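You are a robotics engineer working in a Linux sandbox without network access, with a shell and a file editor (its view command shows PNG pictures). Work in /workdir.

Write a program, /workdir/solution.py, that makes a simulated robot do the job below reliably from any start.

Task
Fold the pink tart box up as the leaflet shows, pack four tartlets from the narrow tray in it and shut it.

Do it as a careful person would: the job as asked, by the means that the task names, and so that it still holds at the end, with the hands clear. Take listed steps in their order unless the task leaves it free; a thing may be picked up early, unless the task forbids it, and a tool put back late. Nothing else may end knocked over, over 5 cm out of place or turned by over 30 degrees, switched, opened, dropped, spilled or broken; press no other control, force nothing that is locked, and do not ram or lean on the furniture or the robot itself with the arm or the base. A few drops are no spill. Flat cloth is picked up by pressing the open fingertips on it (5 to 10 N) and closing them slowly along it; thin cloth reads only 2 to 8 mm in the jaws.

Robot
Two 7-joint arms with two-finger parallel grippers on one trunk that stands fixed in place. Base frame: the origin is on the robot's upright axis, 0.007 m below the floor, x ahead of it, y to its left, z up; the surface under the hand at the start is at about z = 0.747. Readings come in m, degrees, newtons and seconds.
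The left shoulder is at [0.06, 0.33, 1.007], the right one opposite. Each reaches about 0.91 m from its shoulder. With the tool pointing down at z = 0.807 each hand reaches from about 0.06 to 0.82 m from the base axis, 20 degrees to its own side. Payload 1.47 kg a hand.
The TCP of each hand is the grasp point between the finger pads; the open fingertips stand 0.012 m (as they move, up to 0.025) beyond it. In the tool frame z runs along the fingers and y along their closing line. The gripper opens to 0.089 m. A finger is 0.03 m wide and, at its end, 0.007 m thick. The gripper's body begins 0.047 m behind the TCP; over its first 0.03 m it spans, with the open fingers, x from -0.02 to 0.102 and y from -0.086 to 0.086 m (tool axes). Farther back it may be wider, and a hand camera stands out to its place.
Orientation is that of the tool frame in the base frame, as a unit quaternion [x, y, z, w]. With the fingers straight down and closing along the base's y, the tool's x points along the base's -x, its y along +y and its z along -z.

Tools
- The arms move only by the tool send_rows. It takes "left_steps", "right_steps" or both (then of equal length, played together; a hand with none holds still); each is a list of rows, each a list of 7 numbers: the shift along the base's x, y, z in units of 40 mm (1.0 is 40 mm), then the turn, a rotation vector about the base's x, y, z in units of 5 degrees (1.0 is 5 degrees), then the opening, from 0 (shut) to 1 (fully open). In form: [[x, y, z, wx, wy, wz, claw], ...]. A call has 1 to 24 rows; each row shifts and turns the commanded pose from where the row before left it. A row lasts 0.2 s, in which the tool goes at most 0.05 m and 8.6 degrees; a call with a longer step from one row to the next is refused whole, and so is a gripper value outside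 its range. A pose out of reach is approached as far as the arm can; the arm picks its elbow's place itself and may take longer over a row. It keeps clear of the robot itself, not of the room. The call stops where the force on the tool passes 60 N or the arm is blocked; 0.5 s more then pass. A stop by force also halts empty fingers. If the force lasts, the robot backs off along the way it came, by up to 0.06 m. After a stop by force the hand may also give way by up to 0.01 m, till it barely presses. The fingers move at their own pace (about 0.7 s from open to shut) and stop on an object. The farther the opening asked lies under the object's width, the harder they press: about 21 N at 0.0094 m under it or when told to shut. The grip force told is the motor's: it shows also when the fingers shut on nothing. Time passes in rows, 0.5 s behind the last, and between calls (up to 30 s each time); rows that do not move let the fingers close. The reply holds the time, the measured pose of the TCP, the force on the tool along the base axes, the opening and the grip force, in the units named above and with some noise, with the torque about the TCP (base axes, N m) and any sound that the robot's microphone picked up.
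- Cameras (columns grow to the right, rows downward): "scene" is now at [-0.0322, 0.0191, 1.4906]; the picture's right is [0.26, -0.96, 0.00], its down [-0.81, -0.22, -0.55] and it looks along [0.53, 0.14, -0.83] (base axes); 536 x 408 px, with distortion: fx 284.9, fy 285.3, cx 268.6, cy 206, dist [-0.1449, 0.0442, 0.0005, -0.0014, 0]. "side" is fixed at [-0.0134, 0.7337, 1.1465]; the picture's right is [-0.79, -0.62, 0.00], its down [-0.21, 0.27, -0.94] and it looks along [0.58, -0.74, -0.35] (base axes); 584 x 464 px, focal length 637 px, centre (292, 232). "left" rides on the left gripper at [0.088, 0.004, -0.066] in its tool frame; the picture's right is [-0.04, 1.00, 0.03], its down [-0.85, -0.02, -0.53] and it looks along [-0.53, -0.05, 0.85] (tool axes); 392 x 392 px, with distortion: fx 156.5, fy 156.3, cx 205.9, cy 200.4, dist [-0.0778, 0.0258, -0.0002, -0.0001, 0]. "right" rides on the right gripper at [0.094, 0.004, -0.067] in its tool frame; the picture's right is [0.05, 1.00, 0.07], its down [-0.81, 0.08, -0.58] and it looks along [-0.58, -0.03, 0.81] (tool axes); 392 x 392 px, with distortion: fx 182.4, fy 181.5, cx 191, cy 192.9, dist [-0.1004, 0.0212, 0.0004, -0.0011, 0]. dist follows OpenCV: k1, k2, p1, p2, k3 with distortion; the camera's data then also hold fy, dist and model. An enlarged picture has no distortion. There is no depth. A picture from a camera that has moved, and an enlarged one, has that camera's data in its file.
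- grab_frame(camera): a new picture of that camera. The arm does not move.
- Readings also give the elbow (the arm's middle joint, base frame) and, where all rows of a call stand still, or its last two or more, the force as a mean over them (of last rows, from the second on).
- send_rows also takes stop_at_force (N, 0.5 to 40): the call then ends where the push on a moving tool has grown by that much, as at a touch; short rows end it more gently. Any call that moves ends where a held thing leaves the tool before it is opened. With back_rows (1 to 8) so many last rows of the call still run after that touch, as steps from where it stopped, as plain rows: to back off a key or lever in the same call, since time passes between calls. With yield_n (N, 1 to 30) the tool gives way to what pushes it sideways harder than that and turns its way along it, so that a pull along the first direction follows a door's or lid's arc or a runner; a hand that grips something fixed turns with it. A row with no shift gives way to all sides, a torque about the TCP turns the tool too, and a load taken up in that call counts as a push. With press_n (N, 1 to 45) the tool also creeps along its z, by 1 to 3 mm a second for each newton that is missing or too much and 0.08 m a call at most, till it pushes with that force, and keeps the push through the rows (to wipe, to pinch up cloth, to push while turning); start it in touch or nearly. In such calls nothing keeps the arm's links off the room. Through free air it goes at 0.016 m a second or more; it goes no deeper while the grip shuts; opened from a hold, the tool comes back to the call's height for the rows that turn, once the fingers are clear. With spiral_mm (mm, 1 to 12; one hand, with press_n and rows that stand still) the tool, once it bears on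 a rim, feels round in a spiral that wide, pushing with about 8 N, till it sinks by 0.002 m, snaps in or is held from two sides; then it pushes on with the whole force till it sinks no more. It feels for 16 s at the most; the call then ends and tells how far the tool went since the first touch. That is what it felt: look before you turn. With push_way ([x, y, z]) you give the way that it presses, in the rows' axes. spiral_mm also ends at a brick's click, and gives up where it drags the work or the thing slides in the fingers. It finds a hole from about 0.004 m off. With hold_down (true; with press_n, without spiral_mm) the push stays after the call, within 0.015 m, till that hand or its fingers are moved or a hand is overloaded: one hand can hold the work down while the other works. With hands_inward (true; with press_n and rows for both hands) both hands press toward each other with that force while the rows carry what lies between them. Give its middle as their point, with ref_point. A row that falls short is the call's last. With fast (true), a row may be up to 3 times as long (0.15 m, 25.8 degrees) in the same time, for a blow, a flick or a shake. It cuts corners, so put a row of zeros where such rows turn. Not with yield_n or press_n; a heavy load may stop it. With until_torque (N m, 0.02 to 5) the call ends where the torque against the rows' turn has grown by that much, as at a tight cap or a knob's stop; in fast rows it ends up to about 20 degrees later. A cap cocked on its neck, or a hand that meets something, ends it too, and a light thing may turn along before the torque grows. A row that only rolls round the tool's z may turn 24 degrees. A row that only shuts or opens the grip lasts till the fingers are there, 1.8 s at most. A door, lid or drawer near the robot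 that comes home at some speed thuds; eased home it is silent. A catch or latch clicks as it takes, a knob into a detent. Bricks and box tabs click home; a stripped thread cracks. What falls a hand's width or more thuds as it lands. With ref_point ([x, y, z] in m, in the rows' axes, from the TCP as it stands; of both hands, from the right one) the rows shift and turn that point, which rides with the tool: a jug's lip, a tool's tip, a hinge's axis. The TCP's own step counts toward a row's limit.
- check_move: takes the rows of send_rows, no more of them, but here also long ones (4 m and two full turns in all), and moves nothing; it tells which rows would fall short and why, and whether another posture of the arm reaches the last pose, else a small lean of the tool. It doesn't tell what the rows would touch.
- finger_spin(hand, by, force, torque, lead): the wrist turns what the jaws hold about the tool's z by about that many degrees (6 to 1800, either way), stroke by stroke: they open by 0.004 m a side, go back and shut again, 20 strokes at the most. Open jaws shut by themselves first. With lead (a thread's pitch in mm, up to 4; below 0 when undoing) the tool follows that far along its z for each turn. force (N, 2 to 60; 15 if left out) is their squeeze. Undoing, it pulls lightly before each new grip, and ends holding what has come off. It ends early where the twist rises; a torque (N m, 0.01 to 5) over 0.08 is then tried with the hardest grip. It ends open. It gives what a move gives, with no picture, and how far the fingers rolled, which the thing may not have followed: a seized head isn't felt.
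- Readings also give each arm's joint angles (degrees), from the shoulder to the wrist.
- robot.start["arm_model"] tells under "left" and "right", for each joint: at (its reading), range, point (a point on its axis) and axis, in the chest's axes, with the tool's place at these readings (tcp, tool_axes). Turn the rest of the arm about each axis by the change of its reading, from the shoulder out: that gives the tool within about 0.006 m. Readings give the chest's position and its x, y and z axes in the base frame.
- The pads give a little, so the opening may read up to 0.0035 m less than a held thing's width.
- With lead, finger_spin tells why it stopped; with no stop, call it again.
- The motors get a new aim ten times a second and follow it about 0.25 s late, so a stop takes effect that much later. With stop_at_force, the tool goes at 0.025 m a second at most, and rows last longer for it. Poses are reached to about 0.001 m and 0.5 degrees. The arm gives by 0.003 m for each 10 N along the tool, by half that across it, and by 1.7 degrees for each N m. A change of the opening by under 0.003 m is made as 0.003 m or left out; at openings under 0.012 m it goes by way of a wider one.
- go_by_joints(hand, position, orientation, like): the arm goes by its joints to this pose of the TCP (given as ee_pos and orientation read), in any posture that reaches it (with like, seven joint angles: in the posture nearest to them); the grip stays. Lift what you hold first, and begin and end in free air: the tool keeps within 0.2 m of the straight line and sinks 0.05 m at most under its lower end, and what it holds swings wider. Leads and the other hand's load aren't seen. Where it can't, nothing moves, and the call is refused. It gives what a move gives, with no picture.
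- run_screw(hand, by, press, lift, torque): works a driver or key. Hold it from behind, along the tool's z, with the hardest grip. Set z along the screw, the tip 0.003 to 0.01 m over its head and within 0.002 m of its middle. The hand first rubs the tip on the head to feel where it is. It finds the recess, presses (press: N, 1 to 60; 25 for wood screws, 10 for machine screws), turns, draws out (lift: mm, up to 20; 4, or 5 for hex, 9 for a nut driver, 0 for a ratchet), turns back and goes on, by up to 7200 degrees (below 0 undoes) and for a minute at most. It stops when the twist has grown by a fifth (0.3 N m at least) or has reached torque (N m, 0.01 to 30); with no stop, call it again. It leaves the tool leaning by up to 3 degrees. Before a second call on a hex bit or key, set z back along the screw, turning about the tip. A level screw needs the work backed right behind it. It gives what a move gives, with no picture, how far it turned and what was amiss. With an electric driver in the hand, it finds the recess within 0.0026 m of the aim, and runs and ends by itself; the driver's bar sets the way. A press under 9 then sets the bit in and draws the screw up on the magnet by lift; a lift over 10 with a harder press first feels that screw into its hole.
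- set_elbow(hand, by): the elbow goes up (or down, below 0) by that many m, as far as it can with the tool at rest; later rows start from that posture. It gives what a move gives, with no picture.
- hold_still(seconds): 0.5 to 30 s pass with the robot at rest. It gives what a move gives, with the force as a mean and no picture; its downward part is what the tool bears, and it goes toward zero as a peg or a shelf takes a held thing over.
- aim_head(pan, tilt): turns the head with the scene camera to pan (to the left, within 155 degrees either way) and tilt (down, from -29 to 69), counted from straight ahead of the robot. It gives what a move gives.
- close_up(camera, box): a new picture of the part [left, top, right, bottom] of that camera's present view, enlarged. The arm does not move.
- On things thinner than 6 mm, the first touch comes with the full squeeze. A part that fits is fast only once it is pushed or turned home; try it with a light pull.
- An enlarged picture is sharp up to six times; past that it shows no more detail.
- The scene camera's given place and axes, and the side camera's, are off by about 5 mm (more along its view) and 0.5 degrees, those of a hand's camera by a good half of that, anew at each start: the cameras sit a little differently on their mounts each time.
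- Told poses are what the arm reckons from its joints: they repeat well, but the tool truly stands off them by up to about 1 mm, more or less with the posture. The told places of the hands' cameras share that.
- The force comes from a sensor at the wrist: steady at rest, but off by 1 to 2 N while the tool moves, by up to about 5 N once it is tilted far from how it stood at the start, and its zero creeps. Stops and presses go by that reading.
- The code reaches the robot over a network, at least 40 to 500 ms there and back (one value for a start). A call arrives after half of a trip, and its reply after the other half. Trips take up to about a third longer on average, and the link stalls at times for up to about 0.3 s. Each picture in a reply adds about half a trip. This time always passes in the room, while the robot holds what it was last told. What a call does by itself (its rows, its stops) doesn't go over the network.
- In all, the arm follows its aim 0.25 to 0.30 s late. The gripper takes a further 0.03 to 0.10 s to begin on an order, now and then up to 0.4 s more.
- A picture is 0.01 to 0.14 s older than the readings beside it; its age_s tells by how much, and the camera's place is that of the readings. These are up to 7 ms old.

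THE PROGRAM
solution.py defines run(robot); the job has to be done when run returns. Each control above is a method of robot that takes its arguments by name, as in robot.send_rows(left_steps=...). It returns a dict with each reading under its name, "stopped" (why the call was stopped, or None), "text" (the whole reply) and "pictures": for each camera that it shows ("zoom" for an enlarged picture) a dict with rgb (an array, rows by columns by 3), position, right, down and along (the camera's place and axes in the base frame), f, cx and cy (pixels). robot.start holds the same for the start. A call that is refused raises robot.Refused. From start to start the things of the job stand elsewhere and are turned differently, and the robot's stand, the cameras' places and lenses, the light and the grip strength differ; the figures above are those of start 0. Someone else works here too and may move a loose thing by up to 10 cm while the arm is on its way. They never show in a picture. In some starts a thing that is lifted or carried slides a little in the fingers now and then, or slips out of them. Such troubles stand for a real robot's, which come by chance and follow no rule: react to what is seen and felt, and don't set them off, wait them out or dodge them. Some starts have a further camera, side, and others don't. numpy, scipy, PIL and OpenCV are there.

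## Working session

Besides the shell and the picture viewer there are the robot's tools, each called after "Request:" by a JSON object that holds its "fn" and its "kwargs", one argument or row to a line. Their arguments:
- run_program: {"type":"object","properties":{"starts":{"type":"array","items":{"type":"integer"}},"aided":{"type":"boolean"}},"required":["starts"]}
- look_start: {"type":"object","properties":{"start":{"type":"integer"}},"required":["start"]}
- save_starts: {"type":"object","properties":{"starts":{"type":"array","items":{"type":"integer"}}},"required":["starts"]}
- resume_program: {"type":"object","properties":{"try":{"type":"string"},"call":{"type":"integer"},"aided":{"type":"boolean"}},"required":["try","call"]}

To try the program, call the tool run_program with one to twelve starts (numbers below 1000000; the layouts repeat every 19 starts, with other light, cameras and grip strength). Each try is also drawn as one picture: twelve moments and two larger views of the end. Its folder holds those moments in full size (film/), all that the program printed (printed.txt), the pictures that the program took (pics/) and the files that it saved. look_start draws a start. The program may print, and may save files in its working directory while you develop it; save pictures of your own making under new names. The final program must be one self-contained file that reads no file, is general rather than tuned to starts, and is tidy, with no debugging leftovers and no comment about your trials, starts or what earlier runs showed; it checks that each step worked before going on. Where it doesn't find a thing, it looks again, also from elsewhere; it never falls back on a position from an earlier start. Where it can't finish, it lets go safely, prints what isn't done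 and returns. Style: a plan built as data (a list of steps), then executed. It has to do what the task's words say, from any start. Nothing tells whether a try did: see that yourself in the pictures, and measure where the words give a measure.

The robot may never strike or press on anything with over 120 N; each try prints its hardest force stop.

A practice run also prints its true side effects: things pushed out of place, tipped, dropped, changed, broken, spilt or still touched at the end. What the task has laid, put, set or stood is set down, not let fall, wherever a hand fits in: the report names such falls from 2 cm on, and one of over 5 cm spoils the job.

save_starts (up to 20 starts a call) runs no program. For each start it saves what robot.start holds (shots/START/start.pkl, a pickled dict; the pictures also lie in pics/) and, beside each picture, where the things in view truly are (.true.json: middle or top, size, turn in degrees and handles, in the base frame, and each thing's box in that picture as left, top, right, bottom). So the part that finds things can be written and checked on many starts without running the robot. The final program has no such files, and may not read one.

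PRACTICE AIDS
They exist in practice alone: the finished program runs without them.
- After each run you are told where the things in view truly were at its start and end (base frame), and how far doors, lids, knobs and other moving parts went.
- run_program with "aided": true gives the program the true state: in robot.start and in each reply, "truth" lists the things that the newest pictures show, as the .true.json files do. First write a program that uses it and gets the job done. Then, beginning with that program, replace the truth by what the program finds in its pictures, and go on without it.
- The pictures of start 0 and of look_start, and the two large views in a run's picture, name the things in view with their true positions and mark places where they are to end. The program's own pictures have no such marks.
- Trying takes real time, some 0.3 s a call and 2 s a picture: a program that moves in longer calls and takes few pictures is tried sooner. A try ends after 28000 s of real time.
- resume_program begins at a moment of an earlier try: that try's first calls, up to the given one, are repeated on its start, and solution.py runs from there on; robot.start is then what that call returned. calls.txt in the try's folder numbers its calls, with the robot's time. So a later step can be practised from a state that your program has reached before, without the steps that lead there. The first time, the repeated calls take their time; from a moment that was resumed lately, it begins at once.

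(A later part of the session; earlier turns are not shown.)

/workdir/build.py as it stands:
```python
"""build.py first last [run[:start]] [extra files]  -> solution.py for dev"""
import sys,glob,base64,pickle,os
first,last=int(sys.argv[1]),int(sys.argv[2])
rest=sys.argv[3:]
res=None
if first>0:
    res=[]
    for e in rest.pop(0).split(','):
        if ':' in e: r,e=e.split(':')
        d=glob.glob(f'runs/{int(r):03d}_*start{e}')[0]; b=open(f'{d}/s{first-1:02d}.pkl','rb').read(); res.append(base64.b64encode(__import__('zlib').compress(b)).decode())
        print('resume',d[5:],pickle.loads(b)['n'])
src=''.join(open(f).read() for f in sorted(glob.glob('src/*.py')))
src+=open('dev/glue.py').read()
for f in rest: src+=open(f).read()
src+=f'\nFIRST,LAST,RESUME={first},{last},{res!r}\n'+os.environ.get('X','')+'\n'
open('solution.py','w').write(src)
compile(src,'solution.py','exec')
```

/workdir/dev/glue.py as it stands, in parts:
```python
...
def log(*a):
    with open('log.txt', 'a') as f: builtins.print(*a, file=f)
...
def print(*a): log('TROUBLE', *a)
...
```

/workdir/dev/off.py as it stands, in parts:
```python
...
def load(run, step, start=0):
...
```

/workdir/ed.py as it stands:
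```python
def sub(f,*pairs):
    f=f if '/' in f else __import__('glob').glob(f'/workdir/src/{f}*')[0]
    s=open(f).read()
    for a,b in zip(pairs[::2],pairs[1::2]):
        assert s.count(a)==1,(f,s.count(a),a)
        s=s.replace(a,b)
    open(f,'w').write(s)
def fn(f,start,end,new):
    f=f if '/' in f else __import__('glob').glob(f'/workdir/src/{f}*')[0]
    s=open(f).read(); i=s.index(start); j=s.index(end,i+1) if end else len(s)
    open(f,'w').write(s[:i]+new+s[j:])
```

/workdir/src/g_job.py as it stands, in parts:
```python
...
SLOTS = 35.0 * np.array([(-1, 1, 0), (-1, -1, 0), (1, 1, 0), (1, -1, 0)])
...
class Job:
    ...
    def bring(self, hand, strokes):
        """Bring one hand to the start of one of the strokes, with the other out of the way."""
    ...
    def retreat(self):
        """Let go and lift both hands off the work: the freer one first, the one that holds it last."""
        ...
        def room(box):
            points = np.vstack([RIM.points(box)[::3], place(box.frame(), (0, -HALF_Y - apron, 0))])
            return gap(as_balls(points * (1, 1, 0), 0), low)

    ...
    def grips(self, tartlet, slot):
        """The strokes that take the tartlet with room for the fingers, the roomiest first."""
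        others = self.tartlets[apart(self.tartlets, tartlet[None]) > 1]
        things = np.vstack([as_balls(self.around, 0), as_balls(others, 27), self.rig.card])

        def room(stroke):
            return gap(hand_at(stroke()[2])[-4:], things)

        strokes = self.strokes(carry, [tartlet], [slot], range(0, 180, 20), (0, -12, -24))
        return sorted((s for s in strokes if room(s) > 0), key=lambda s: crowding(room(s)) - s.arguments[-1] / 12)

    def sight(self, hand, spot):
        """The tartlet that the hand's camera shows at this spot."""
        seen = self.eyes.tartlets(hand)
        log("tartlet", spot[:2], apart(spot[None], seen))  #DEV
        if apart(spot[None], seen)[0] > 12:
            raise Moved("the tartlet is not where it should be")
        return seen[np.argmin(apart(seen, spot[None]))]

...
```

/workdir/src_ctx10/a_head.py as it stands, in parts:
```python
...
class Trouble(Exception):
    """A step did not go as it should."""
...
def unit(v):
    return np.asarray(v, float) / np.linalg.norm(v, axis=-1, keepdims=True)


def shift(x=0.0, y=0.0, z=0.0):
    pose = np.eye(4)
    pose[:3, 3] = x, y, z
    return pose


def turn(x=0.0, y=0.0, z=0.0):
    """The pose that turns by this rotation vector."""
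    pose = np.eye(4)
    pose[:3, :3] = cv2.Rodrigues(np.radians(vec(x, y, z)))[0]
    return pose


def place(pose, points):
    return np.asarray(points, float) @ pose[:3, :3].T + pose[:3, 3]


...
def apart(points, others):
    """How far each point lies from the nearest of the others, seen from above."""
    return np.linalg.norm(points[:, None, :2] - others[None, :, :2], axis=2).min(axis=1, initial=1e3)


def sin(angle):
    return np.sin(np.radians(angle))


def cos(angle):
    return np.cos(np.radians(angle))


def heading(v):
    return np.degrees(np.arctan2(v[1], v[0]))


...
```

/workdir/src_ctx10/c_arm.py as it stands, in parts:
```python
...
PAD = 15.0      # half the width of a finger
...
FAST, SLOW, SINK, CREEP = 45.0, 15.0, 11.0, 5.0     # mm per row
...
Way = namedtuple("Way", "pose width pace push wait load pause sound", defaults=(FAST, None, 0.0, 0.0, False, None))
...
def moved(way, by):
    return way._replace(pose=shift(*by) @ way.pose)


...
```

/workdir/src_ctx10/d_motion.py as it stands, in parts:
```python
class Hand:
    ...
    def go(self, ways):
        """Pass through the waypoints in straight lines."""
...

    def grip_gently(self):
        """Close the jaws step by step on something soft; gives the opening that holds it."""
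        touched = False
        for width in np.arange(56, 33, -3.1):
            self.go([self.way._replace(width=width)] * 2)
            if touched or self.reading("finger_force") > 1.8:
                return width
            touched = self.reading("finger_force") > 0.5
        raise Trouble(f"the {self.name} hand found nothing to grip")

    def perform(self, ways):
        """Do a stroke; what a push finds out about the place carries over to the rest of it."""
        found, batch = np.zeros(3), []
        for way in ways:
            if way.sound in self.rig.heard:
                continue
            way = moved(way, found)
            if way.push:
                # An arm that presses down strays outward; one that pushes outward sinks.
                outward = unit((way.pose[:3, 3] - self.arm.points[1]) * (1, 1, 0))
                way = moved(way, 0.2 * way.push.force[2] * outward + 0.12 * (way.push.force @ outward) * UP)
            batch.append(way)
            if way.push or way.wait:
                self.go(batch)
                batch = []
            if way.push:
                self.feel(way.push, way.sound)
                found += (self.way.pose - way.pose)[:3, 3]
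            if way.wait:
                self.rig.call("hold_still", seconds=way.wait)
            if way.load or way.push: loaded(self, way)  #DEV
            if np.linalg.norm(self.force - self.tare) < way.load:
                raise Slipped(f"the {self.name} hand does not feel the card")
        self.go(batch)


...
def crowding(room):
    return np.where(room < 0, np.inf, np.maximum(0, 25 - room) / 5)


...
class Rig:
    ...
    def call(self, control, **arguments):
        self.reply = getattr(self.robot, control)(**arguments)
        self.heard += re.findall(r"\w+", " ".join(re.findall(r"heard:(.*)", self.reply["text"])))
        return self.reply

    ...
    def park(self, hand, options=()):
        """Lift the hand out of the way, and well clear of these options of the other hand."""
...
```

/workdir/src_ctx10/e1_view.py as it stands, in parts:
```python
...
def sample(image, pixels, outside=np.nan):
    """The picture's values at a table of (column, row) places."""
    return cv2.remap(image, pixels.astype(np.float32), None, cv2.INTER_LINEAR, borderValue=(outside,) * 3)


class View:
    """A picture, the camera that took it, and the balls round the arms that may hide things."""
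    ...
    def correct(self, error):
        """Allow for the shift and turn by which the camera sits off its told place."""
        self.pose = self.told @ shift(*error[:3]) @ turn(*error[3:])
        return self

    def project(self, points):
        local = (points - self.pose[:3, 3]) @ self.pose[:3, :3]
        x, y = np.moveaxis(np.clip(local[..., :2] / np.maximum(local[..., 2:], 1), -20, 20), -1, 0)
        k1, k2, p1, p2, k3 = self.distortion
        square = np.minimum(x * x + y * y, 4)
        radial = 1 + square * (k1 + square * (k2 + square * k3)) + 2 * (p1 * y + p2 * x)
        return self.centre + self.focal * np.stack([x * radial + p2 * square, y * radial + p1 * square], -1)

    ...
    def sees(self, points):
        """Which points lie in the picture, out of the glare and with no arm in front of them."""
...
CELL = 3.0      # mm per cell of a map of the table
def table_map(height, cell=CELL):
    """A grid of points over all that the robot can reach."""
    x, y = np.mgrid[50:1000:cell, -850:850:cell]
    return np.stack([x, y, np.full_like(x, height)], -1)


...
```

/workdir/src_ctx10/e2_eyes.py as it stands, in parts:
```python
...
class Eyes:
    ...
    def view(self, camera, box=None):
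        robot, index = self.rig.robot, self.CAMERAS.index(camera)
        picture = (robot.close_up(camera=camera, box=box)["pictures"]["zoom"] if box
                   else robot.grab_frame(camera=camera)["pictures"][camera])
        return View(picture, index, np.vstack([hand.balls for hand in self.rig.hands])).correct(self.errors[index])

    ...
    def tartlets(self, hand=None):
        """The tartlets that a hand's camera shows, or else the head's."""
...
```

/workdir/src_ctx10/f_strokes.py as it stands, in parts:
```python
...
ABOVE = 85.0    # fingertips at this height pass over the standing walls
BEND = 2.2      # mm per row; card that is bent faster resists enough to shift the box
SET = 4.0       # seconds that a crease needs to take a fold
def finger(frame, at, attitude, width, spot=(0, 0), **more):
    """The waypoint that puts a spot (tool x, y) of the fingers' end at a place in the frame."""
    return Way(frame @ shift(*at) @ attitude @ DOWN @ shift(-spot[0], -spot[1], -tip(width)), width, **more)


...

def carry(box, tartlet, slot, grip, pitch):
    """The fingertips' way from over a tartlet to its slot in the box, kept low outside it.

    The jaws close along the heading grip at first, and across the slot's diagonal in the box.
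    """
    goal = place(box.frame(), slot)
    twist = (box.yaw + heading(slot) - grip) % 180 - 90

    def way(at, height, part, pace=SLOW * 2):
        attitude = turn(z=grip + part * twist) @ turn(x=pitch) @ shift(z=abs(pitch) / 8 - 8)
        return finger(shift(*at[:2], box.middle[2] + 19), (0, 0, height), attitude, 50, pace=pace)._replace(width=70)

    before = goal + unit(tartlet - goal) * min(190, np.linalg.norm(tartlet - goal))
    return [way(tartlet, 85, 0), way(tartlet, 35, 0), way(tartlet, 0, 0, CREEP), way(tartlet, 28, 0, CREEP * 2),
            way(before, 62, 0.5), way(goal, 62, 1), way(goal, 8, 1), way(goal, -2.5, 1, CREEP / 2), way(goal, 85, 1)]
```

```bash
cd /workdir && python3 - <<'E'
import json
for s,ks in ((206,(1,2)),(204,(1,3))):
  for o in json.load(open(f'runs/099_start{s}/grips.json')):
    if o['k'] in ks:
        f=lambda R:' '.join(f"{r[0]:.0f}:{r[1]:.1f}/{r[2]:.1f}{'S' if r[3] else ''}" for r in R)
        g=lambda R:' '.join(f"{r[1]:.1f}/{r[2]:.1f}{'S' if r[3] else ''}" for r in R)
        print(s,o['k'],o['proto'][:8].ljust(8),f(o['rec']),'|',g(o['lift']),f"up{o['up']:.0f}")
E
```

```text
206 1 steps    48:47.6/0.2 44:45.2/1.0 41:40.8/14.5 38:39.6/2.1 | 39.3/2.4 39.3/2.0 39.3/1.9 39.3/1.7 up18
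206 1 direct   37:39.3/2.6 | 39.3/2.2 39.3/2.2 39.3/1.2 39.3/2.8 up17
206 1 ramp     38:40.0/2.5 | 39.6/1.5 39.6/1.6 39.6/2.0 39.6/1.9 up18
206 1 steps up 47:47.2/0.1 44:44.9/0.7 41:42.0/0.6 38:39.3/2.5 | 39.3/2.3 39.3/2.4 39.3/2.4 39.3/1.9 up19
206 1 high     48:48.4/0.2 45:45.2/0.5S 45:44.9/0.7 42:42.4/0.9 39:40.0/1.8 | 40.0/1.2 40.0/1.9 40.0/1.6 40.0/1.3 up18
206 1 direct d 34:36.8/4.1 | 36.4/3.3 36.4/3.7 36.4/4.0 36.4/4.1 up17
206 1 steps    48:47.6/0.0 45:44.9/0.1 42:42.4/1.2 39:39.6/1.8 | 39.6/1.6 39.6/1.7 39.6/1.5 39.6/1.7 up18
206 1 direct   38:39.6/1.6 | 39.6/0.9 39.6/1.3 39.6/1.4 39.6/1.1 up17
206 1 ramp     38:38.7/1.6 | 38.7/2.0 38.7/2.2 38.7/1.5 38.7/1.9 up18
206 1 steps up 48:47.2/0.1 45:44.9/0.9 42:42.0/1.2 38:39.6/2.1 | 39.3/1.8 39.3/1.5 39.3/1.1 39.3/1.5 up19
206 1 high     47:48.0/0.1 44:44.5/0.2S 44:44.5/0.4 41:42.0/1.0 38:38.7/2.4 | 38.7/1.7 38.7/2.0 38.7/2.1 38.7/2.1 up18
206 1 direct d 33:35.6/5.3 | 35.2/4.5 35.2/4.3 35.2/3.6 35.2/4.1 up17
206 2 steps    46:46.0/0.0 43:43.6/1.0 40:40.8/0.7 37:38.0/2.3 | 38.0/2.3 38.0/2.4 38.0/2.0 38.0/2.6 up18
206 2 direct   38:38.7/2.2 | 38.4/1.5 38.4/1.7 38.4/1.8 38.4/2.3 up17
206 2 ramp     38:37.6/17.0 | 39.3/2.5S 38.4/1.5 38.4/0.8 38.4/0.7 38.4/1.1 up18
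206 2 steps up 48:48.4/0.1 45:44.5/0.1 42:41.6/0.7 38:38.7/0.5 | 38.7/1.4 38.7/0.4 38.7/1.4 38.7/1.0 up19
206 2 high     48:47.6/0.0 45:44.9/0.2 42:42.0/0.3 39:39.3/1.1 | 39.3/0.0 39.3/1.3 39.3/0.6 39.3/1.1 up18
206 2 direct d 33:34.8/3.1 | 34.8/2.4 34.8/3.3 34.8/3.4 34.8/2.9 up18
206 2 steps    47:47.2/0.1 44:44.5/0.1 41:41.2/1.4S 41:41.2/0.8 38:38.4/1.6 | 38.4/0.9 38.4/0.4 38.4/0.8 38.4/1.0S 38.4/0.7 up18
206 2 direct   39:38.7/1.4 | 38.7/0.6 38.7/1.1 38.7/0.7 38.7/1.2 up18
206 2 ramp     38:38.0/0.9 | 38.0/1.6 38.0/1.5 38.0/1.1 38.0/0.8 up18
206 2 steps up 47:46.8/0.1 44:43.9/0.1 40:39.3/11.3 37:38.0/1.5 | 38.0/0.9 38.0/1.3 38.0/1.1 38.0/1.6S 38.0/1.2 up18
206 2 high     47:47.6/0.0 44:43.6/0.1 41:40.8/0.9 38:38.4/1.5 | 38.4/1.5 38.4/1.2 38.4/0.8 38.4/1.5 up17
206 2 direct d 33:34.8/3.2 | 34.8/3.2 34.8/2.9 34.8/3.3 34.8/3.5 up17
204 1 steps    56:56.0/0.0 52:52.4/0.9 49:50.0/0.8 46:50.0/8.2S 46:47.1/2.0 | 46.7/1.4 46.7/1.6 46.7/1.1 46.7/0.6 up18
204 1 direct   45:46.4/2.1 | 46.0/0.8 46.0/0.7 46.0/1.1 46.4/1.1 up17
204 1 ramp     46:47.1/1.1 | 47.1/1.2 47.1/1.4 47.1/1.0 47.1/0.9 up18
204 1 steps up 55:56.0/0.1 52:52.4/0.5 49:49.6/1.0 46:47.1/0.7 | 46.0/0.1S 46.0/0.1 46.0/0.1 46.0/0.0 46.7/2.5 up3
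204 1 high     56:56.0/0.2 53:53.2/0.4 50:50.3/0.6 47:47.1/1.5 | 46.4/0.0S 46.4/0.1 46.4/0.1 46.4/0.0 46.7/1.2 up3
204 1 direct d 42:44.1/2.7 | 43.5/2.1 43.5/2.3 43.5/2.1 43.5/2.5 up16
204 1 steps    56:56.4/0.0 53:53.6/0.2 50:50.0/1.2 47:47.1/0.8 | 47.1/0.4 47.1/0.9 47.1/0.9 47.1/0.6 up18
204 1 direct   46:46.7/1.2 | 46.7/0.7 46.7/1.1 46.7/1.2 46.7/1.0 up18
204 1 ramp     46:46.4/0.9 | 46.4/0.9 46.4/0.7 46.4/1.0 46.4/0.9 up18
204 1 steps up 56:56.0/0.0 53:53.6/0.1 50:49.6/0.3 46:47.1/0.7 | 47.1/0.6 47.1/1.3 47.1/0.9 47.1/1.0 up19
204 1 high     55:54.7/0.0 52:52.1/0.1 49:48.8/0.2 46:46.4/1.6 | 46.0/0.2 46.0/0.0 46.0/0.0 46.0/0.6 up3
204 1 direct d 41:41.6/0.2 | 41.2/0.1S 41.2/0.0 41.2/0.0 41.2/0.0 41.6/1.2 up3
204 3 steps    54:54.7/0.4 51:51.1/0.4 48:48.8/1.0 45:46.4/2.4 | 46.0/1.4 46.0/1.2 46.0/1.5 46.0/1.5 up19
204 3 direct   46:46.7/2.2 | 46.4/1.0 46.4/1.5 46.4/1.8 46.4/1.4 up18
204 3 ramp     46:47.1/1.9 | 47.1/1.4 47.1/0.9 47.1/1.3 47.1/1.7 up18
204 3 steps up 56:55.7/0.2 53:53.2/0.2 50:49.6/0.1 46:47.1/1.5 | 47.1/0.3 47.1/1.3 47.1/0.4 47.1/1.2 up20
204 3 high     56:56.0/0.1 53:53.2/0.6 50:48.1/0.8 47:47.1/1.7 | 46.4/0.1S 46.4/0.0 46.4/0.0 46.4/0.1 46.7/1.5 up3
204 3 direct d 41:42.8/3.8 | 42.8/3.2 42.8/3.1 42.8/4.0 42.8/3.5 up17
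204 3 steps    55:55.3/0.1 52:52.4/0.9 49:50.0/0.9S 49:49.6/0.4S 49:49.6/0.6 46:44.5/19.5 | 48.5/4.8S 46.7/0.5 46.7/1.2 46.7/0.8 46.7/0.9 up17
204 3 direct   47:47.7/2.1 | 47.1/1.2 47.1/0.7 47.1/1.0 47.1/1.0 up18
204 3 ramp     46:46.7/2.6 | 46.0/0.0S 46.0/0.1 46.0/0.0 46.0/0.1 46.7/1.2 up3
204 3 steps up 55:55.3/0.1 52:51.7/0.4 48:49.2/1.3 45:49.2/9.2S 45:46.4/1.2 | 46.4/0.9 46.4/1.9 46.4/1.2 46.4/1.2 up18
204 3 high     55:55.3/0.1 52:52.1/0.4 49:46.7/0.9S 49:46.4/1.2 46:44.1/0.8 | 46.7/0.0 46.7/0.1 46.7/0.1 47.1/3.6 up3
204 3 direct d 41:42.8/2.8 | 42.8/2.1 42.8/1.9 42.8/2.0 42.8/1.8 up17
```

```bash
cd /workdir && python3 - <<'E'
import json,numpy as np
for s in (206,204,201,50):
  A=json.load(open(f'runs/099_start{s}/grips.json'))
  for k in range(4):
    B=[o for o in A if o['k']==k]
    if not B: continue
    W=sorted({(r[1],o['proto']) for o in B for r in o['rec']+o['lift'] if r[2]>0.5})
    D=[o for o in B if o['proto']=='direct deep']
    print(s,k,B[0]['pitch'],B[0]['tr']['size'],W[:3],'| deep',[(o['rec'][-1][:3],o['lift'][1][1:3],round(o['up'])) for o in D])
  for p in dict.fromkeys(o['proto'] for o in A):
    R=[r for o in A if o['proto']==p for r in o['rec']]; L=[r for o in A if o['proto']==p for r in o['lift']]
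    kk=np.median([r[2]/(r[1]-r[0]) for o in A for r in o['lift'] if r[1]-r[0]>1])
    an=lambda R:sum(abs(r[2]-kk*(r[1]-r[0]))>3 or r[1]<r[0]-1.2 for r in R)
    print('    ',p,f'k={kk:.1f}',an(R),'/',len(R),an(L),'/',len(L),end=';')
  print()
E
```

```text
206 0 -24 [0.046, 0.048, 0.024] [(35.2, 'direct deep'), (35.6, 'direct deep'), (36.0, 'direct deep')] | deep [([34.2, 36.0, 4.7], [36.0, 3.8], 17), ([33.9, 35.6, 3.9], [35.2, 2.4], 17)]
206 1 0 [0.046, 0.048, 0.024] [(35.2, 'direct deep'), (35.6, 'direct deep'), (36.4, 'direct deep')] | deep [([34.2, 36.8, 4.1], [36.4, 3.7], 17), ([33.0, 35.6, 5.3], [35.2, 4.3], 17)]
206 2 0 [0.046, 0.048, 0.024] [(34.8, 'direct deep'), (37.6, 'ramp'), (38.0, 'ramp')] | deep [([33.1, 34.8, 3.1], [34.8, 3.3], 18), ([33.2, 34.8, 3.2], [34.8, 2.9], 17)]
206 3 0 [0.046, 0.048, 0.024] [(34.8, 'direct deep'), (35.2, 'direct deep'), (36.0, 'direct deep')] | deep [([33.3, 36.0, 4.3], [36.0, 4.2], 16), ([33.5, 35.2, 3.4], [34.8, 2.6], 17)]
     steps k=1.6 2 / 37 0 / 33;     direct k=1.6 0 / 8 0 / 32;     ramp k=1.6 1 / 10 0 / 33;     steps up k=1.6 1 / 34 0 / 35;     high k=1.6 1 / 36 0 / 32;     direct deep k=1.6 0 / 8 0 / 32;
204 0 -24 [0.054, 0.055, 0.021] [(42.0, 'direct deep'), (42.8, 'direct deep'), (43.5, 'direct deep')] | deep [([42.2, 43.5, 3.1], [42.0, 0.1], -1), ([41.9, 42.0, 0.6], [42.0, 0.0], -1)]
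204 1 -24 [0.054, 0.055, 0.021] [(41.6, 'direct deep'), (43.5, 'direct deep'), (44.1, 'direct deep')] | deep [([42.2, 44.1, 2.7], [43.5, 2.3], 16), ([41.0, 41.6, 0.2], [41.2, 0.0], 3)]
204 3 -12 [0.054, 0.055, 0.021] [(42.8, 'direct deep'), (44.1, 'high'), (44.5, 'steps')] | deep [([41.1, 42.8, 3.8], [42.8, 3.1], 17), ([41.2, 42.8, 2.8], [42.8, 1.9], 17)]
     steps k=1.7 1 / 27 0 / 26;     direct k=1.7 0 / 6 0 / 25;     ramp k=1.7 1 / 6 1 / 26;     steps up k=1.7 0 / 26 0 / 25;     high k=1.7 6 / 26 0 / 26;     direct deep k=1.7 0 / 6 0 / 26;
201 0 0 [0.053, 0.055, 0.023] [(43.2, 'direct deep'), (43.6, 'direct deep'), (45.5, 'high')] | deep [([41.2, 43.6, 8.3], [43.2, 6.8], 17), ([40.9, 43.2, 7.9], [43.2, 7.6], 17)]
201 1 0 [0.053, 0.055, 0.023] [(42.2, 'direct deep'), (43.6, 'direct deep'), (44.9, 'direct')] | deep [([41.2, 43.6, 6.5], [43.6, 5.4], 18), ([40.0, 42.2, 7.8], [42.2, 7.7], 17)]
201 2 0 [0.053, 0.055, 0.023] [(43.2, 'direct deep'), (45.5, 'steps'), (46.5, 'direct')] | deep [([40.1, 43.2, 9.2], [43.2, 9.2], 17), ([40.2, 43.2, 8.2], [43.2, 7.4], 17)]
201 3 0 [0.053, 0.055, 0.023] [(43.6, 'direct deep'), (44.6, 'direct deep'), (46.5, 'high')] | deep [([40.3, 43.6, 11.8], [44.6, 10.3], 17), ([40.5, 43.6, 8.6], [43.6, 8.7], 17)]
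     steps k=2.4 3 / 46 1 / 33;     direct k=2.4 1 / 9 1 / 33;     ramp k=2.4 1 / 9 0 / 35;     steps up k=2.4 5 / 40 0 / 35;     high k=2.4 5 / 42 0 / 32;     direct deep k=2.4 1 / 8 0 / 32;
50 0 -24 [0.05, 0.052, 0.024] [(42.8, 'direct deep'), (44.0, 'direct'), (44.4, 'high')] | deep [([38.2, 42.8, 16.0], [42.8, 16.3], 18), ([37.9, 42.8, 15.0], [42.8, 15.2], 17)]
50 1 0 [0.05, 0.052, 0.024] [(42.8, 'direct deep'), (43.2, 'direct deep'), (45.2, 'direct')] | deep [([38.2, 43.2, 16.0], [43.2, 15.4], 18), ([37.0, 42.8, 23.4], [43.2, 18.5], 18)]
50 2 -12 [0.05, 0.052, 0.024] [(42.8, 'direct deep'), (43.2, 'direct deep'), (44.9, 'ramp')] | deep [([37.1, 42.8, 21.3], [42.8, 17.7], 18), ([37.2, 43.2, 19.9], [43.2, 17.3], 18)]
50 3 0 [0.05, 0.052, 0.024] [(43.5, 'direct deep'), (44.0, 'direct deep'), (45.2, 'direct')] | deep [([37.3, 43.5, 24.1], [44.0, 18.1], 18), ([37.5, 43.5, 23.9], [44.0, 17.4], 18)]
     steps k=2.9 3 / 40 0 / 32;     direct k=2.9 0 / 8 0 / 32;     ramp k=2.9 0 / 8 0 / 32;     steps up k=2.9 0 / 36 0 / 32;     high k=2.9 4 / 39 0 / 32;     direct deep k=2.9 4 / 8 1 / 32;
```

```bash
cd /workdir && python3 - <<'E'
import json,glob
import numpy as np
np.set_printoptions(precision=1,suppress=True,linewidth=200)
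S=[];P=[]
for f in sorted(glob.glob('shots/*/pics/*scene.true.json')):
    d=json.load(open(f)); d=d if isinstance(d,list) else d.get('things',d)
    ts=[t for t in d if t['name']=='tartlet']; tr=[t for t in d if t['name']=='narrow tray']; b=[t for t in d if t['name'].startswith('pink tart box') and 'wall' in t['name']]
    if ts and tr and b:
        tr=tr[0]; z=b[0]['centre'][2]-0.0008
        S.append(1000*np.r_[tr['size'],np.array(tr['foot_top_z'])-z,np.array(ts[0]['foot_top_z'])-z])
        a=np.radians(tr['yaw']); R=np.array([[np.cos(a),np.sin(a)],[-np.sin(a),np.cos(a)]])
        for t in ts: P.append(1000*(np.array(tr['size'][:2])/2-np.abs(R@(np.array(t['centre'][:2])-tr['centre'][:2]))))
S=np.array(S); print(len(S),S.min(0),S.mean(0),S.max(0),sep='\n'); P=np.array(P); print(np.percentile(P,[0,10,25,50,75,100],axis=0).T)
E
for s in 206 201 204 50; do ls runs/099_start$s/pics/000_*png | tr '\n' ' '; echo; done; python3 - <<'E'
from PIL import Image
a=Image.open('/workdir/runs/097_start201/pics/683_left.png').crop((140,190,290,330)).resize((600,560),Image.LANCZOS)
b=Image.open('/workdir/runs/097_start201/pics/676_left.png').crop((40,40,190,180)).resize((600,560),Image.LANCZOS)
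c=Image.new('RGB',(1200,560)); c.paste(a,(0,0)); c.paste(b,(600,0)); c.save('/workdir/v/m.png')
E
```

```text
21
[ 88.  316.    7.   -0.2   6.8   2.8  24.8]
[ 92.8 332.    8.   -0.2   7.6   3.7  25.9]
[ 95.  340.    8.   -0.2   7.8   3.8  27.8]
[[ 20.2  23.9  28.3  31.7  36.8  47.3]
 [ 23.4  34.   45.   82.8 124.8 142.1]]
runs/099_start206/pics/000_left.png runs/099_start206/pics/000_right.png runs/099_start206/pics/000_scene.png runs/099_start206/pics/000_side.png 
runs/099_start201/pics/000_left.png runs/099_start201/pics/000_right.png runs/099_start201/pics/000_scene.png runs/099_start201/pics/000_side.png 
runs/099_start204/pics/000_left.png runs/099_start204/pics/000_right.png runs/099_start204/pics/000_scene.png runs/099_start204/pics/000_side.png 
runs/099_start50/pics/000_left.png runs/099_start50/pics/000_right.png runs/099_start50/pics/000_scene.png runs/099_start50/pics/000_side.png 
```

View /workdir/v/m.png

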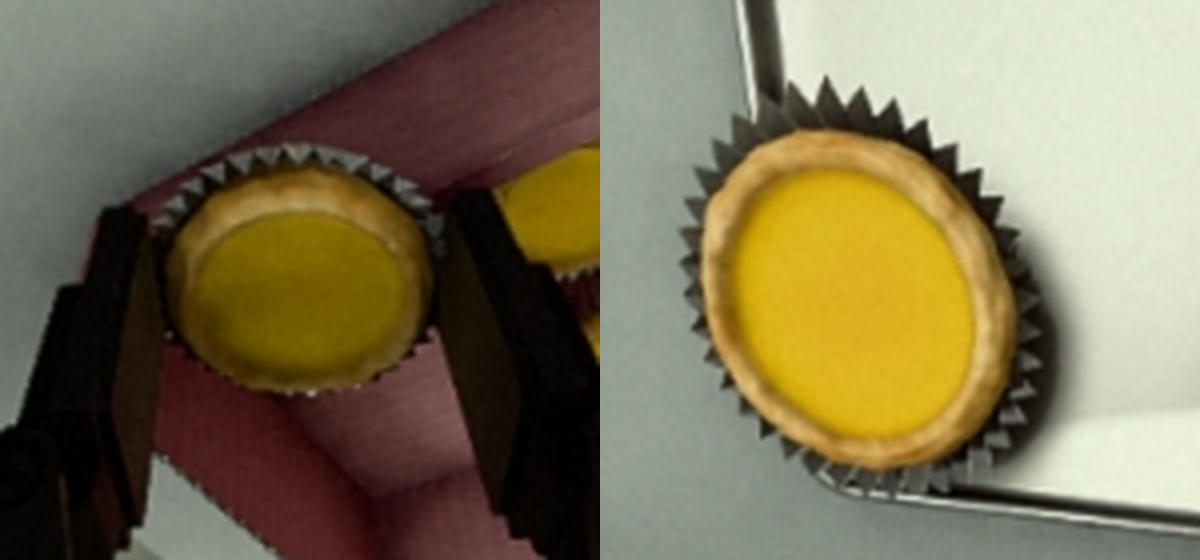

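```bash
cd /workdir && cat dev/off.py | head -20; cat runs/096_start50/pics/$(ls runs/096_start50/pics | grep left.json | tail -1) | tr -d ' \n' | cut -c1-600; cat > dev/g2.py <<'E'
import glob,json,pickle,sys
exec(''.join(l for f in sorted(glob.glob('src/*.py')) for l in open(f) if '#DEV' not in l))
from PIL import Image
np.set_printoptions(precision=1,suppress=True,linewidth=200)
def radii(view,table):
    grid = table_map(table + 22, CELL / 2)
    pixels, seen = view.project(grid), view.sees(grid)
    yellow = sample(view.yellow, pixels, 0)
    out=[]
    base=np.median(yellow[seen])
    mask = ((yellow > base + 0.22) & seen).astype(np.uint8)
    mask = cv2.morphologyEx(mask, cv2.MORPH_CLOSE, np.ones((5, 5)))
    inner = cv2.distanceTransform(mask, cv2.DIST_L2, 5) * CELL / 2
    count, cores = cv2.connectedComponents((inner > 15).astype(np.uint8))
    for core in (cores == label for label in range(1, count)):
        middle, radius = grid[core].mean(axis=0), inner[core].max()
        if 17 < radius < 29 and np.linalg.norm(grid[core] - middle, axis=1).max() < radius - 7:
            out.append((*middle,30+CELL*np.sqrt(core.sum()/np.pi)))
    return np.reshape(out,(-1,4))
for d in sorted(glob.glob('runs/09[3469]_*')):
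    size=None
    for f in sorted(glob.glob(d+'/look*.pkl'))[3:9]:
        L=pickle.load(open(f,'rb')); ts=[t for t in L['things'] if t['name']=='tartlet']
        if ts: size=1000*np.array(ts[0]['size']); table=L['box'][0][2]-0.8; err=L['errors']
    if size is None: continue
    res=[]
    for f in sorted(glob.glob(d+'/pics/*left.json'),key=lambda f:int(f.split('/')[-1].split('_')[0]))[-34:]:
        c=json.load(open(f)); c=c.get('camera',c) if isinstance(c.get('camera'),dict) else c
        if c['position'][2]*1000>table+190: continue
        c['rgb']=np.array(Image.open(f[:-4]+'png').convert('RGB')); v=View(c,1,np.zeros((0,4))).correct(err[1])
        r=radii(v,table)
        for t in r:
            p=v.project(t[:3])
            if abs(p[0]-200)<25 and 200<p[1]<280: res.append(t[3]-size[:2].mean())
    if res: print(d[5:],size,np.array(res))
E
python3 dev/g2.py
```

```text
"""offline helpers: exec the sources with a kinematic fake robot"""
import glob, pickle, builtins, time
exec(''.join(open(f).read() for f in sorted(glob.glob('/workdir/src/*.py'))))
np.set_printoptions(precision=1, suppress=True, linewidth=200)
log = print
class Fake:
    Refused = RuntimeError
    def __init__(s, n=0):
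        s.start = pickle.load(open(f'/workdir/shots/{n}/start.pkl', 'rb')); s.r = dict(s.start); s.t = 0; s.trail = []
        s.arm = {h: Arm(s.start['arm_model'][h], np.round(s.start['chest position'], 3)) for h in ('left', 'right')}
    def put(s, h, q):
        T = s.arm[h].forward(q[None])[0][0]
        s.r = dict(s.r, stopped=None, text='', **{h + '_joint angles': q, h + '_ee_pos': T[:3, 3] / 1000, h + '_orientation': Rotation.from_matrix(T[:3, :3]).as_quat()})
    def send_rows(s, **kw):
        for h in ('left', 'right'):
            for row in kw.get(h + '_steps', []):
                q = np.array(s.r[h + '_joint angles'], float); T = s.arm[h].forward(q[None])[0][0]
                G = turn(*5 * np.array(row[3:6])) @ T; G[:3, 3] = T[:3, 3] + 40 * np.array(row[:3])
                s.put(h, s.arm[h].solve(q[None], G, 20)[0][0]); s.r[h + '_gripper_width'] = row[6] * OPEN / 1000; s.t += .2
        return s.r
{"position":[0.4987,0.1617,0.9566],"right":[0.9995,-0.0293,-0.0133],"down":[-0.0134,-0.7539,0.6568],"along":[-0.0292,-0.6563,-0.754],"f":193.1,"cx":195.3,"cy":196.6,"fy":193.6,"dist":[-0.0543,-0.0028,0.0007,-0.0004,0],"model":"radial","age_s":0.03}
094_start29 [47. 49. 24.] [-1.9 -1.9 -1.3 -1.9 -0.9 -1.6 -2.2 -3.5 -3.7 -1.  -2.7 -2.4 -2. ]
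094_start39 [48. 49. 23.] [-2.5 -2.5 -2.4 -0.7 -1.3 -1.4 -2. ]
094_start40 [50. 52. 23.] [-0.6 -2.4 -4.9 -4.4 -4.8 -4.4 -2.8 -0.8 -2.8 -5.7 -2.9]
094_start44 [50. 52. 21.] [-3.9]
094_start45 [46. 48. 21.] [-3.  -2.8 -3.5 -3.1 -1.9 -2.6 -1.7 -2.7 -2.4 -2.6 -1.4 -2.8 -1.6 -2.9 -2.5 -2.  -2.3 -2.3 -2.6 -1.2]
094_start47 [50. 52. 22.] [-1.9 -2.9 -3.5 -2.9 -3.3 -1.9 -4.2 -3.5 -3.6 -3.2 -3.7 -3.7 -4.5 -3.2 -4.3 -3.6 -3.5 -3.1 -2.5]
094_start52 [54. 55. 21.] [-4.2 -3.6 -4.5 -4.8]
096_start37 [49. 51. 22.] [-2.5 -0.9 -2.7 -0.9 -2.6 -0.  -1.3 -3.1 -2.8 -5.1 -2.8]
096_start38 [49. 50. 22.] [-2.6 -2.4 -1.  -2.2 -4.3 -1.4 -1.5 -1.9 -2.2 -2.7]
096_start42 [48. 49. 24.] [-3.4 -3.4 -3.9 -1.3 -1.6 -1.  -2.7 -4.9 -3.3 -2.8]
096_start50 [50. 52. 24.] [-2.5 -2.6 -2.6 -3.7 -4.3 -3.9 -1.6 -2.2 -4.6 -4.9]
096_start51 [48. 50. 21.] [ -3.1  -3.2 -10.9  -3.7  -1.2  -2.7  -1.2  -2.9  -2.2  -2.9  -1.4  -1.2  -1.2  -2.7  -1.5  -1.5  -1.1  -3.2  -1.9]
096_start52 [54. 55. 21.] [-2.6 -5.6 -5.6 -5.7 -5.4 -3.2 -3.6 -5.7 -4.3]
096_start53 [47. 49. 21.] [-2.4 -2.3 -2.3 -2.9 -2.  -2.6 -2.6 -2.5 -2.6 -2.2 -2.  -3.  -3.1 -2.7 -3.  -2.5 -1.  -2.7 -2.6 -2.7 -1.6]
096_start60 [47. 49. 22.] [-2.5 -1.9 -1.9 -2.3 -0.6 -1.9 -1.9 -2.4 -2.5 -2.4 -0.7 -2.6 -1.9]
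099_start201 [53. 55. 23.] [-4.6 -4.1 -4.6 -4.4 -3.7 -4.8 -4.9 -3.8 -4.6 -4.6 -3.3 -3.3 -3.3 -2. ]
099_start204 [54. 55. 21.] [-2.4 -2.7 -2.9]
099_start206 [46. 48. 24.] [-3.  -4.2 -4.4 -3.6 -5.2 -3.9 -5.  -3.9 -3.1 -4.  -3.6 -2.6]
099_start50 [50. 52. 24.] [-4.  -2.4 -4.4 -2.2 -2.8 -2.5 -3.2 -3.7 -1.9 -2.4 -3.2]
```

```bash
cd /workdir
python3 - <<'E'
from ed import *
fn('f_strokes','def carry(',None,'''def carry(box, tartlet, slot, grip, lean):
    """The fingertips' way from over a tartlet to its slot in the box, kept low outside it.

    They reach as far down the tartlet as the tray's rim allows. The jaws close along
    the heading grip at first, and across the slot's diagonal in the box.
    """
    goal = place(box.frame(), slot)
    twist = (box.yaw + heading(slot) - grip) % 180 - 90

    def way(at, height, part, pace=SLOW * 2):
        frame = shift(*at[:2], box.middle[2] + RIM_HEIGHT) @ turn(z=grip + part * twist)
        return Way(finger(frame, (0, PAD - lean / 2.4, height), turn(x=-lean), 44, (PAD, 0)).pose, 70, pace)

    before = goal + unit(tartlet - goal) * min(190, np.linalg.norm(tartlet - goal))
    return [way(tartlet, 87, 0), way(tartlet, 37, 0), way(tartlet, 0, 0, CREEP), way(tartlet, 28, 0, CREEP * 2),
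            way(before, 62, 0.5), way(goal, 62, 1), way(goal, 8, 1), way(goal, -2.5, 1, CREEP / 2), way(goal, 87, 1)]


''')
sub('f_strokes','''BEND = 2.2 ''','''RIM_HEIGHT = 8.5    # and at this one over the tray's rim
BEND = 2.2 ''')
sub('g_job','range(0, 180, 20), (0, -12, -24))','range(0, 180, 20), (0, 12, 24))','crowding(room(s)) - s.arguments[-1] / 12)','crowding(room(s)) + s.arguments[-1] / 12)')
fn('d_motion','    def grip_gently','    def perform','''    def grip_force(self):
        """The mean of a few readings."""
        return np.mean([self.rig.call("hold_still", seconds=0.5)[f"{self.name}_finger_force"] for _ in range(3)])

    def grip_gently(self):
        """Close the jaws step by step on something soft, neither hard nor deep; gives the opening that holds it."""
        touches = 0
        for width in np.arange(55.5, 36, -3.1):
            self.go([self.way._replace(width=width)] * 2)
            force = self.grip_force()
            touches += force > 0.3
            if force > 0.9 or touches > 1:
                return width
        raise Trouble(f"the {self.name} hand found nothing to grip")

''')
E
cat > dev/x_grip.py <<'E'
def extra(job):
    import json
    rig=job.rig; hand=rig.left; R=rig.robot
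    rig.park(rig.right); out=[]; rng=np.random.default_rng(1)
    S=[0]; call=rig.call
    def counted(c,**k):
        r=call(c,**k); S[0]+=bool(r['stopped']); return r
    rig.call=counted
    for k,tartlet in enumerate(job.tartlets[np.argsort(job.tartlets[:,0])]):
      for lean in (0,24) if k<2 else (0,12):
        rig.park(hand)
        try:
            stroke=job.bring(hand,[s for s in job.grips(job.tartlets[np.argmin(apart(job.tartlets,tartlet[None]))],SLOTS[k]) if s.arguments[-1]==lean])
            out=[]
            for rep in range(5):
                for stage in (1,2):
                    tartlet=job.sight(hand,tartlet)
                    ways=stroke._replace(arguments=(tartlet,*stroke.arguments[1:]))(); hand.go([ways[stage]])
                S[0]=0; w=hand.grip_gently(); s1=S[0]; w1=hand.width; fz=(hand.force-hand.tare)[2]
                up=ways[3]._replace(width=w)
                hand.go([up,moved(up,(0,-60,20))._replace(pace=30),up._replace(pace=30)]); f=hand.grip_force()
                tr=min((t for t in R.grab_frame(camera='left')['truth'] if t['name']=='tartlet'),key=lambda t:np.hypot(*(1000*np.array(t['centre'][:2])-tartlet[:2])))
                out.append(f"{w:.0f}:{w1:.1f}{'S'*s1}/{f:.1f}{'S'*(S[0]-s1)} z{fz:.1f} up{1000*tr['foot_top_z'][0]-rig.table:.0f}"+(f"t{tr['tilt']}" if tr['tilt']>4 else ''))
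                hand.go([ways[2]._replace(width=w)]); hand.go([ways[2]]*2+[ways[0]])
            log('RES',k,lean,tr['size'][0],' | '.join(out))
        except Trouble as e: log('RES',k,lean,e,out); job.retreat(); continue
E
python3 build.py 0 0 dev/x_grip.py
```

```text
(no output)
```

Request:
{"fn": "run_program", "kwargs": {
  "starts": [206,201,204],
  "aided": true
}}

```text
start 206: the program ran to its end; ended at 1784 s after 1306 calls; force stops 0; side effects: none; picture: runs/100_start206/film.png
truly, at the start (base frame, m): pink tart box middle [0.408, -0.065, 0.747], turned 168.0 degrees; tartlet middle [0.452, 0.212, 0.762], turned 70.0 degrees; pink tart box inside top [0.408, -0.066, 0.748], turned 168.0 degrees; tartlet middle [0.551, 0.243, 0.762], turned 173.0 degrees; tartlet middle [0.315, 0.229, 0.762], turned -106.0 degrees; tartlet middle [0.4, 0.241, 0.762], turned -166.0 degrees; pink tart box left side middle [0.519, -0.088, 0.747], turned to -0.0 degrees (shut 90.0, open 0.0); pink tart box left front ear middle [0.543, 0.026, 0.747], turned to -0.0 degrees (shut 90.0, open 0.0); pink tart box front wall middle [0.432, 0.05, 0.747], turned to -0.0 degrees (shut 90.0, open 0.0); pink tart box wall top middle [0.438, 0.078, 0.747], turned to -0.0 degrees (shut 90.0, open 0.0); pink tart box inner wall middle [0.444, 0.107, 0.747], turned to -0.0 degrees (shut 90.0, open 0.0); tart box leaflet middle [0.769, 0.015, 0.879], turned -93.0 degrees; pump plunger middle [0.451, 0.413, 0.803], turned -99.0 degrees; pink tart box left back ear middle [0.495, -0.201, 0.747], turned to 0.0 degrees (shut 90.0, open 0.0); pump barrel middle [0.371, 0.337, 0.77], turned -112.0 degrees; plunger spring middle [0.423, 0.331, 0.758], turned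 -31.0 degrees
truly, at the end (base frame, m): pink tart box middle [0.408, -0.065, 0.747], turned 168.0 degrees; tartlet middle [0.313, 0.231, 0.762], turned -105.0 degrees; pink tart box inside top [0.408, -0.066, 0.748], turned 168.0 degrees; tartlet middle [0.409, 0.244, 0.762], turned -168.0 degrees; tartlet middle [0.449, 0.208, 0.762], turned 72.0 degrees; tartlet middle [0.559, 0.245, 0.762], turned 170.0 degrees; narrow tray middle [0.429, 0.234, 0.75], turned -94.0 degrees; plunger spring middle [0.423, 0.331, 0.758], turned -31.0 degrees; pink tart box inner wall middle [0.444, 0.106, 0.747], turned to -0.0 degrees (shut 90.0, open 0.0); pump plunger middle [0.451, 0.413, 0.803], turned -99.0 degrees; pump barrel middle [0.371, 0.337, 0.77], turned -112.0 degrees; pink tart box wall top middle [0.438, 0.078, 0.747], turned to -0.0 degrees (shut 90.0, open 0.0); pump parts holder middle [0.454, 0.438, 0.757], turned -99.0 degrees; pink tart box left front ear middle [0.543, 0.026, 0.747], turned to 0.0 degrees (shut 90.0, open 0.0); pump nozzle middle [0.458, 0.464, 0.773], turned -99.0 degrees; pink tart box front wall middle [0.432, 0.049, 0.747], turned to 0.0 degrees (shut 90.0, open 0.0)
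truly, parts that move: pink tart box left side turns from 90 (shut) to 0 (open) degrees: -0 at the start, -0 to -0 on the way, 0 at the end; pink tart box left front ear turns from 90 (shut) to 0 (open) degrees: -0 at the start, -0 to -0 on the way, 0 at the end; pink tart box front wall turns from 90 (shut) to 0 (open) degrees: -0 at the start, -0 to -0 on the way, 0 at the end; pink tart box wall top turns from 90 (shut) to 0 (open) degrees: -0 at the start, -0 to -0 on the way, -0 at the end; pink tart box inner wall turns from 90 (shut) to 0 (open) degrees: -0 at the start, -0 to -0 on the way, -0 at the end; pink tart box left back ear turns from 90 (shut) to 0 (open) degrees: 0 at the start, 0 to 0 on the way, 0 at the end; pink tart box right front ear turns from 90 (shut) to 0 (open) degrees: -0 at the start, -0 to -0 on the way, 0 at the end; pink tart box back wall turns from 90 (shut) to 0 (open) degrees: -0 at the start, -0 to -0 on the way, -0 at the end

start 201: the program ran to its end; ended at 1277 s after 1054 calls; force stops 0; side effects: none; picture: runs/100_start201/film.png
truly, at the start (base frame, m): pink tart box middle [0.546, -0.11, 0.74], turned 162.0 degrees; tartlet middle [0.605, 0.213, 0.755], turned -137.0 degrees; pink tart box inside top [0.545, -0.111, 0.741], turned 162.0 degrees; tartlet middle [0.498, 0.227, 0.755], turned 152.0 degrees; tartlet middle [0.422, 0.225, 0.755], turned 169.0 degrees; tartlet middle [0.68, 0.172, 0.755], turned -52.0 degrees; pink tart box right side middle [0.438, -0.075, 0.74], turned to -0.0 degrees (shut 90.0, open 0.0); pink tart box right back ear middle [0.402, -0.185, 0.74], turned to 0.0 degrees (shut 90.0, open 0.0); pump barrel middle [0.482, 0.323, 0.765], turned -42.0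 degrees; pink tart box back wall middle [0.509, -0.221, 0.74], turned to -0.0 degrees (shut 90.0, open 0.0); plunger knob middle [0.508, 0.386, 0.753], turned 118.0 degrees; seal ring middle [0.36, 0.336, 0.743], turned -58.0 degrees; pink tart box right front ear middle [0.474, 0.036, 0.74], turned to -0.0 degrees (shut 90.0, open 0.0); pink tart box right lid wing middle [0.374, -0.3, 0.74], turned to 0.0 degrees (shut 90.0, open 0.0); plunger spring middle [0.573, 0.327, 0.752], turned -119.0 degrees; pink tart box front wall middle [0.582, 0.001, 0.74], turned to -0.0 degrees (shut 90.0, open 0.0)
truly, at the end (base frame, m): pink tart box middle [0.546, -0.11, 0.74], turned 162.0 degrees; tartlet middle [0.423, 0.225, 0.755], turned 165.0 degrees; pink tart box inside top [0.545, -0.112, 0.741], turned 162.0 degrees; tartlet middle [0.499, 0.23, 0.755], turned 151.0 degrees; tartlet middle [0.606, 0.211, 0.755], turned -137.0 degrees; tartlet middle [0.68, 0.169, 0.755], turned -56.0 degrees; narrow tray middle [0.566, 0.207, 0.743], turned -101.0 degrees; pink tart box inner wall middle [0.6, 0.056, 0.74], turned to -0.0 degrees (shut 90.0, open 0.0); pink tart box wall top middle [0.591, 0.028, 0.74], turned to -0.0 degrees (shut 90.0, open 0.0); plunger spring middle [0.573, 0.327, 0.752], turned -119.0 degrees; pink tart box front wall middle [0.582, 0.001, 0.74], turned to 0.0 degrees (shut 90.0, open 0.0); pink tart box left front ear middle [0.689, -0.035, 0.74], turned to 0.0 degrees (shut 90.0, open 0.0); pump plunger middle [0.635, 0.42, 0.799], turned -58.0 degrees; pump barrel middle [0.482, 0.323, 0.765], turned -42.0 degrees; pink tart box right front ear middle [0.475, 0.035, 0.74], turned to 0.0 degrees (shut 90.0, open 0.0); plunger knob middle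 [0.508, 0.386, 0.753], turned 118.0 degrees
truly, parts that move: pink tart box right side turns from 90 (shut) to 0 (open) degrees: -0 at the start, -0 to -0 on the way, 0 at the end; pink tart box right back ear turns from 90 (shut) to 0 (open) degrees: 0 at the start, 0 to 0 on the way, 0 at the end; pink tart box back wall turns from 90 (shut) to 0 (open) degrees: -0 at the start, -0 to -0 on the way, -0 at the end; pink tart box right front ear turns from 90 (shut) to 0 (open) degrees: -0 at the start, -0 to -0 on the way, 0 at the end; pink tart box right lid wing turns from 90 (shut) to 0 (open) degrees: 0 at the start, 0 to 0 on the way, 0 at the end; pink tart box front wall turns from 90 (shut) to 0 (open) degrees: -0 at the start, -0 to -0 on the way, 0 at the end; pink tart box lid turns from 90 (shut) to 0 (open) degrees: 0 at the start, 0 to 0 on the way, 0 at the end; pink tart box inner wall turns from 90 (shut) to 0 (open) degrees: -0 at the start, -0 to -0 on the way, -0 at the end

start 204: the program ran to its end; ended at 283 s after 239 calls; force stops 0; side effects: tartlet was let fall 4 cm into its place; picture: runs/100_start204/film.png
truly, at the start (base frame, m): pink tart box middle [0.508, -0.249, 0.749], turned -175.0 degrees; tartlet middle [0.574, 0.067, 0.763], turned -80.0 degrees; pink tart box inside top [0.508, -0.251, 0.75], turned -175.0 degrees; tartlet middle [0.754, 0.022, 0.763], turned -7.0 degrees; tartlet middle [0.474, 0.08, 0.763], turned 70.0 degrees; tartlet middle [0.647, 0.027, 0.763], turned 102.0 degrees; pump barrel middle [0.45, 0.177, 0.774], turned -131.0 degrees; seal ring middle [0.384, 0.182, 0.752], turned -128.0 degrees; plunger spring middle [0.547, 0.191, 0.761], turned -79.0 degrees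; pink tart box right side middle [0.395, -0.259, 0.749], turned to -0.0 degrees (shut 90.0, open 0.0); plunger knob middle [0.51, 0.318, 0.762], turned 88.0 degrees; drip tray middle [0.405, 0.318, 0.757], turned -90.0 degrees; pink tart box right front ear middle [0.385, -0.143, 0.749], turned to -0.0 degrees (shut 90.0, open 0.0); pump plunger middle [0.629, 0.26, 0.809], turned -100.0 degrees; pink tart box right back ear middle [0.405, -0.374, 0.749], turned to 0.0 degrees (shut 90.0, open 0.0); pink tart box front wall middle [0.498, -0.133, 0.749], turned to -0.0 degrees (shut 90.0, open 0.0)
truly, at the end (base frame, m): pink tart box middle [0.508, -0.249, 0.749], turned -175.0 degrees; tartlet middle [0.587, 0.07, 0.763], turned -85.0 degrees; pink tart box inside top [0.508, -0.251, 0.75], turned -175.0 degrees; tartlet middle [0.749, -0.016, 0.765], turned 3.0 degrees; tartlet middle [0.495, 0.058, 0.763], turned 69.0 degrees; tartlet middle [0.647, 0.027, 0.763], turned 102.0 degrees; narrow tray middle [0.616, 0.05, 0.752], turned -94.0 degrees; pink tart box left front ear middle [0.61, -0.124, 0.749], turned to -0.0 degrees (shut 90.0, open 0.0); pink tart box inner wall middle [0.493, -0.075, 0.749], turned to 0.0 degrees (shut 90.0, open 0.0); tart box leaflet middle [0.753, -0.296, 0.881], turned -83.0 degrees; pink tart box left side middle [0.62, -0.24, 0.75], turned to 0.0 degrees (shut 90.0, open 0.0); pink tart box wall top middle [0.495, -0.104, 0.749], turned to 0.0 degrees (shut 90.0, open 0.0); plunger spring middle [0.547, 0.191, 0.761], turned -79.0 degrees; pump plunger middle [0.629, 0.26, 0.809], turned -100.0 degrees; pink tart box front wall middle [0.498, -0.133, 0.749], turned to -0.0 degrees (shut 90.0, open 0.0); pump parts holder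 middle [0.634, 0.288, 0.76], turned -100.0 degrees
truly, parts that move: pink tart box right side turns from 90 (shut) to 0 (open) degrees: -0 at the start, -0 to -0 on the way, 0 at the end; pink tart box right front ear turns from 90 (shut) to 0 (open) degrees: -0 at the start, -0 to -0 on the way, -0 at the end; pink tart box right back ear turns from 90 (shut) to 0 (open) degrees: 0 at the start, 0 to 0 on the way, 0 at the end; pink tart box front wall turns from 90 (shut) to 0 (open) degrees: -0 at the start, -0 to -0 on the way, -0 at the end; pink tart box inner wall turns from 90 (shut) to 0 (open) degrees: -0 at the start, -0 to -0 on the way, 0 at the end; pink tart box wall top turns from 90 (shut) to 0 (open) degrees: -0 at the start, -0 to -0 on the way, 0 at the end; pink tart box left side turns from 90 (shut) to 0 (open) degrees: -0 at the start, -0 to -0 on the way, 0 at the end; pink tart box back wall turns from 90 (shut) to 0 (open) degrees: -0 at the start, -0 to -0 on the way, 0 at the end
```

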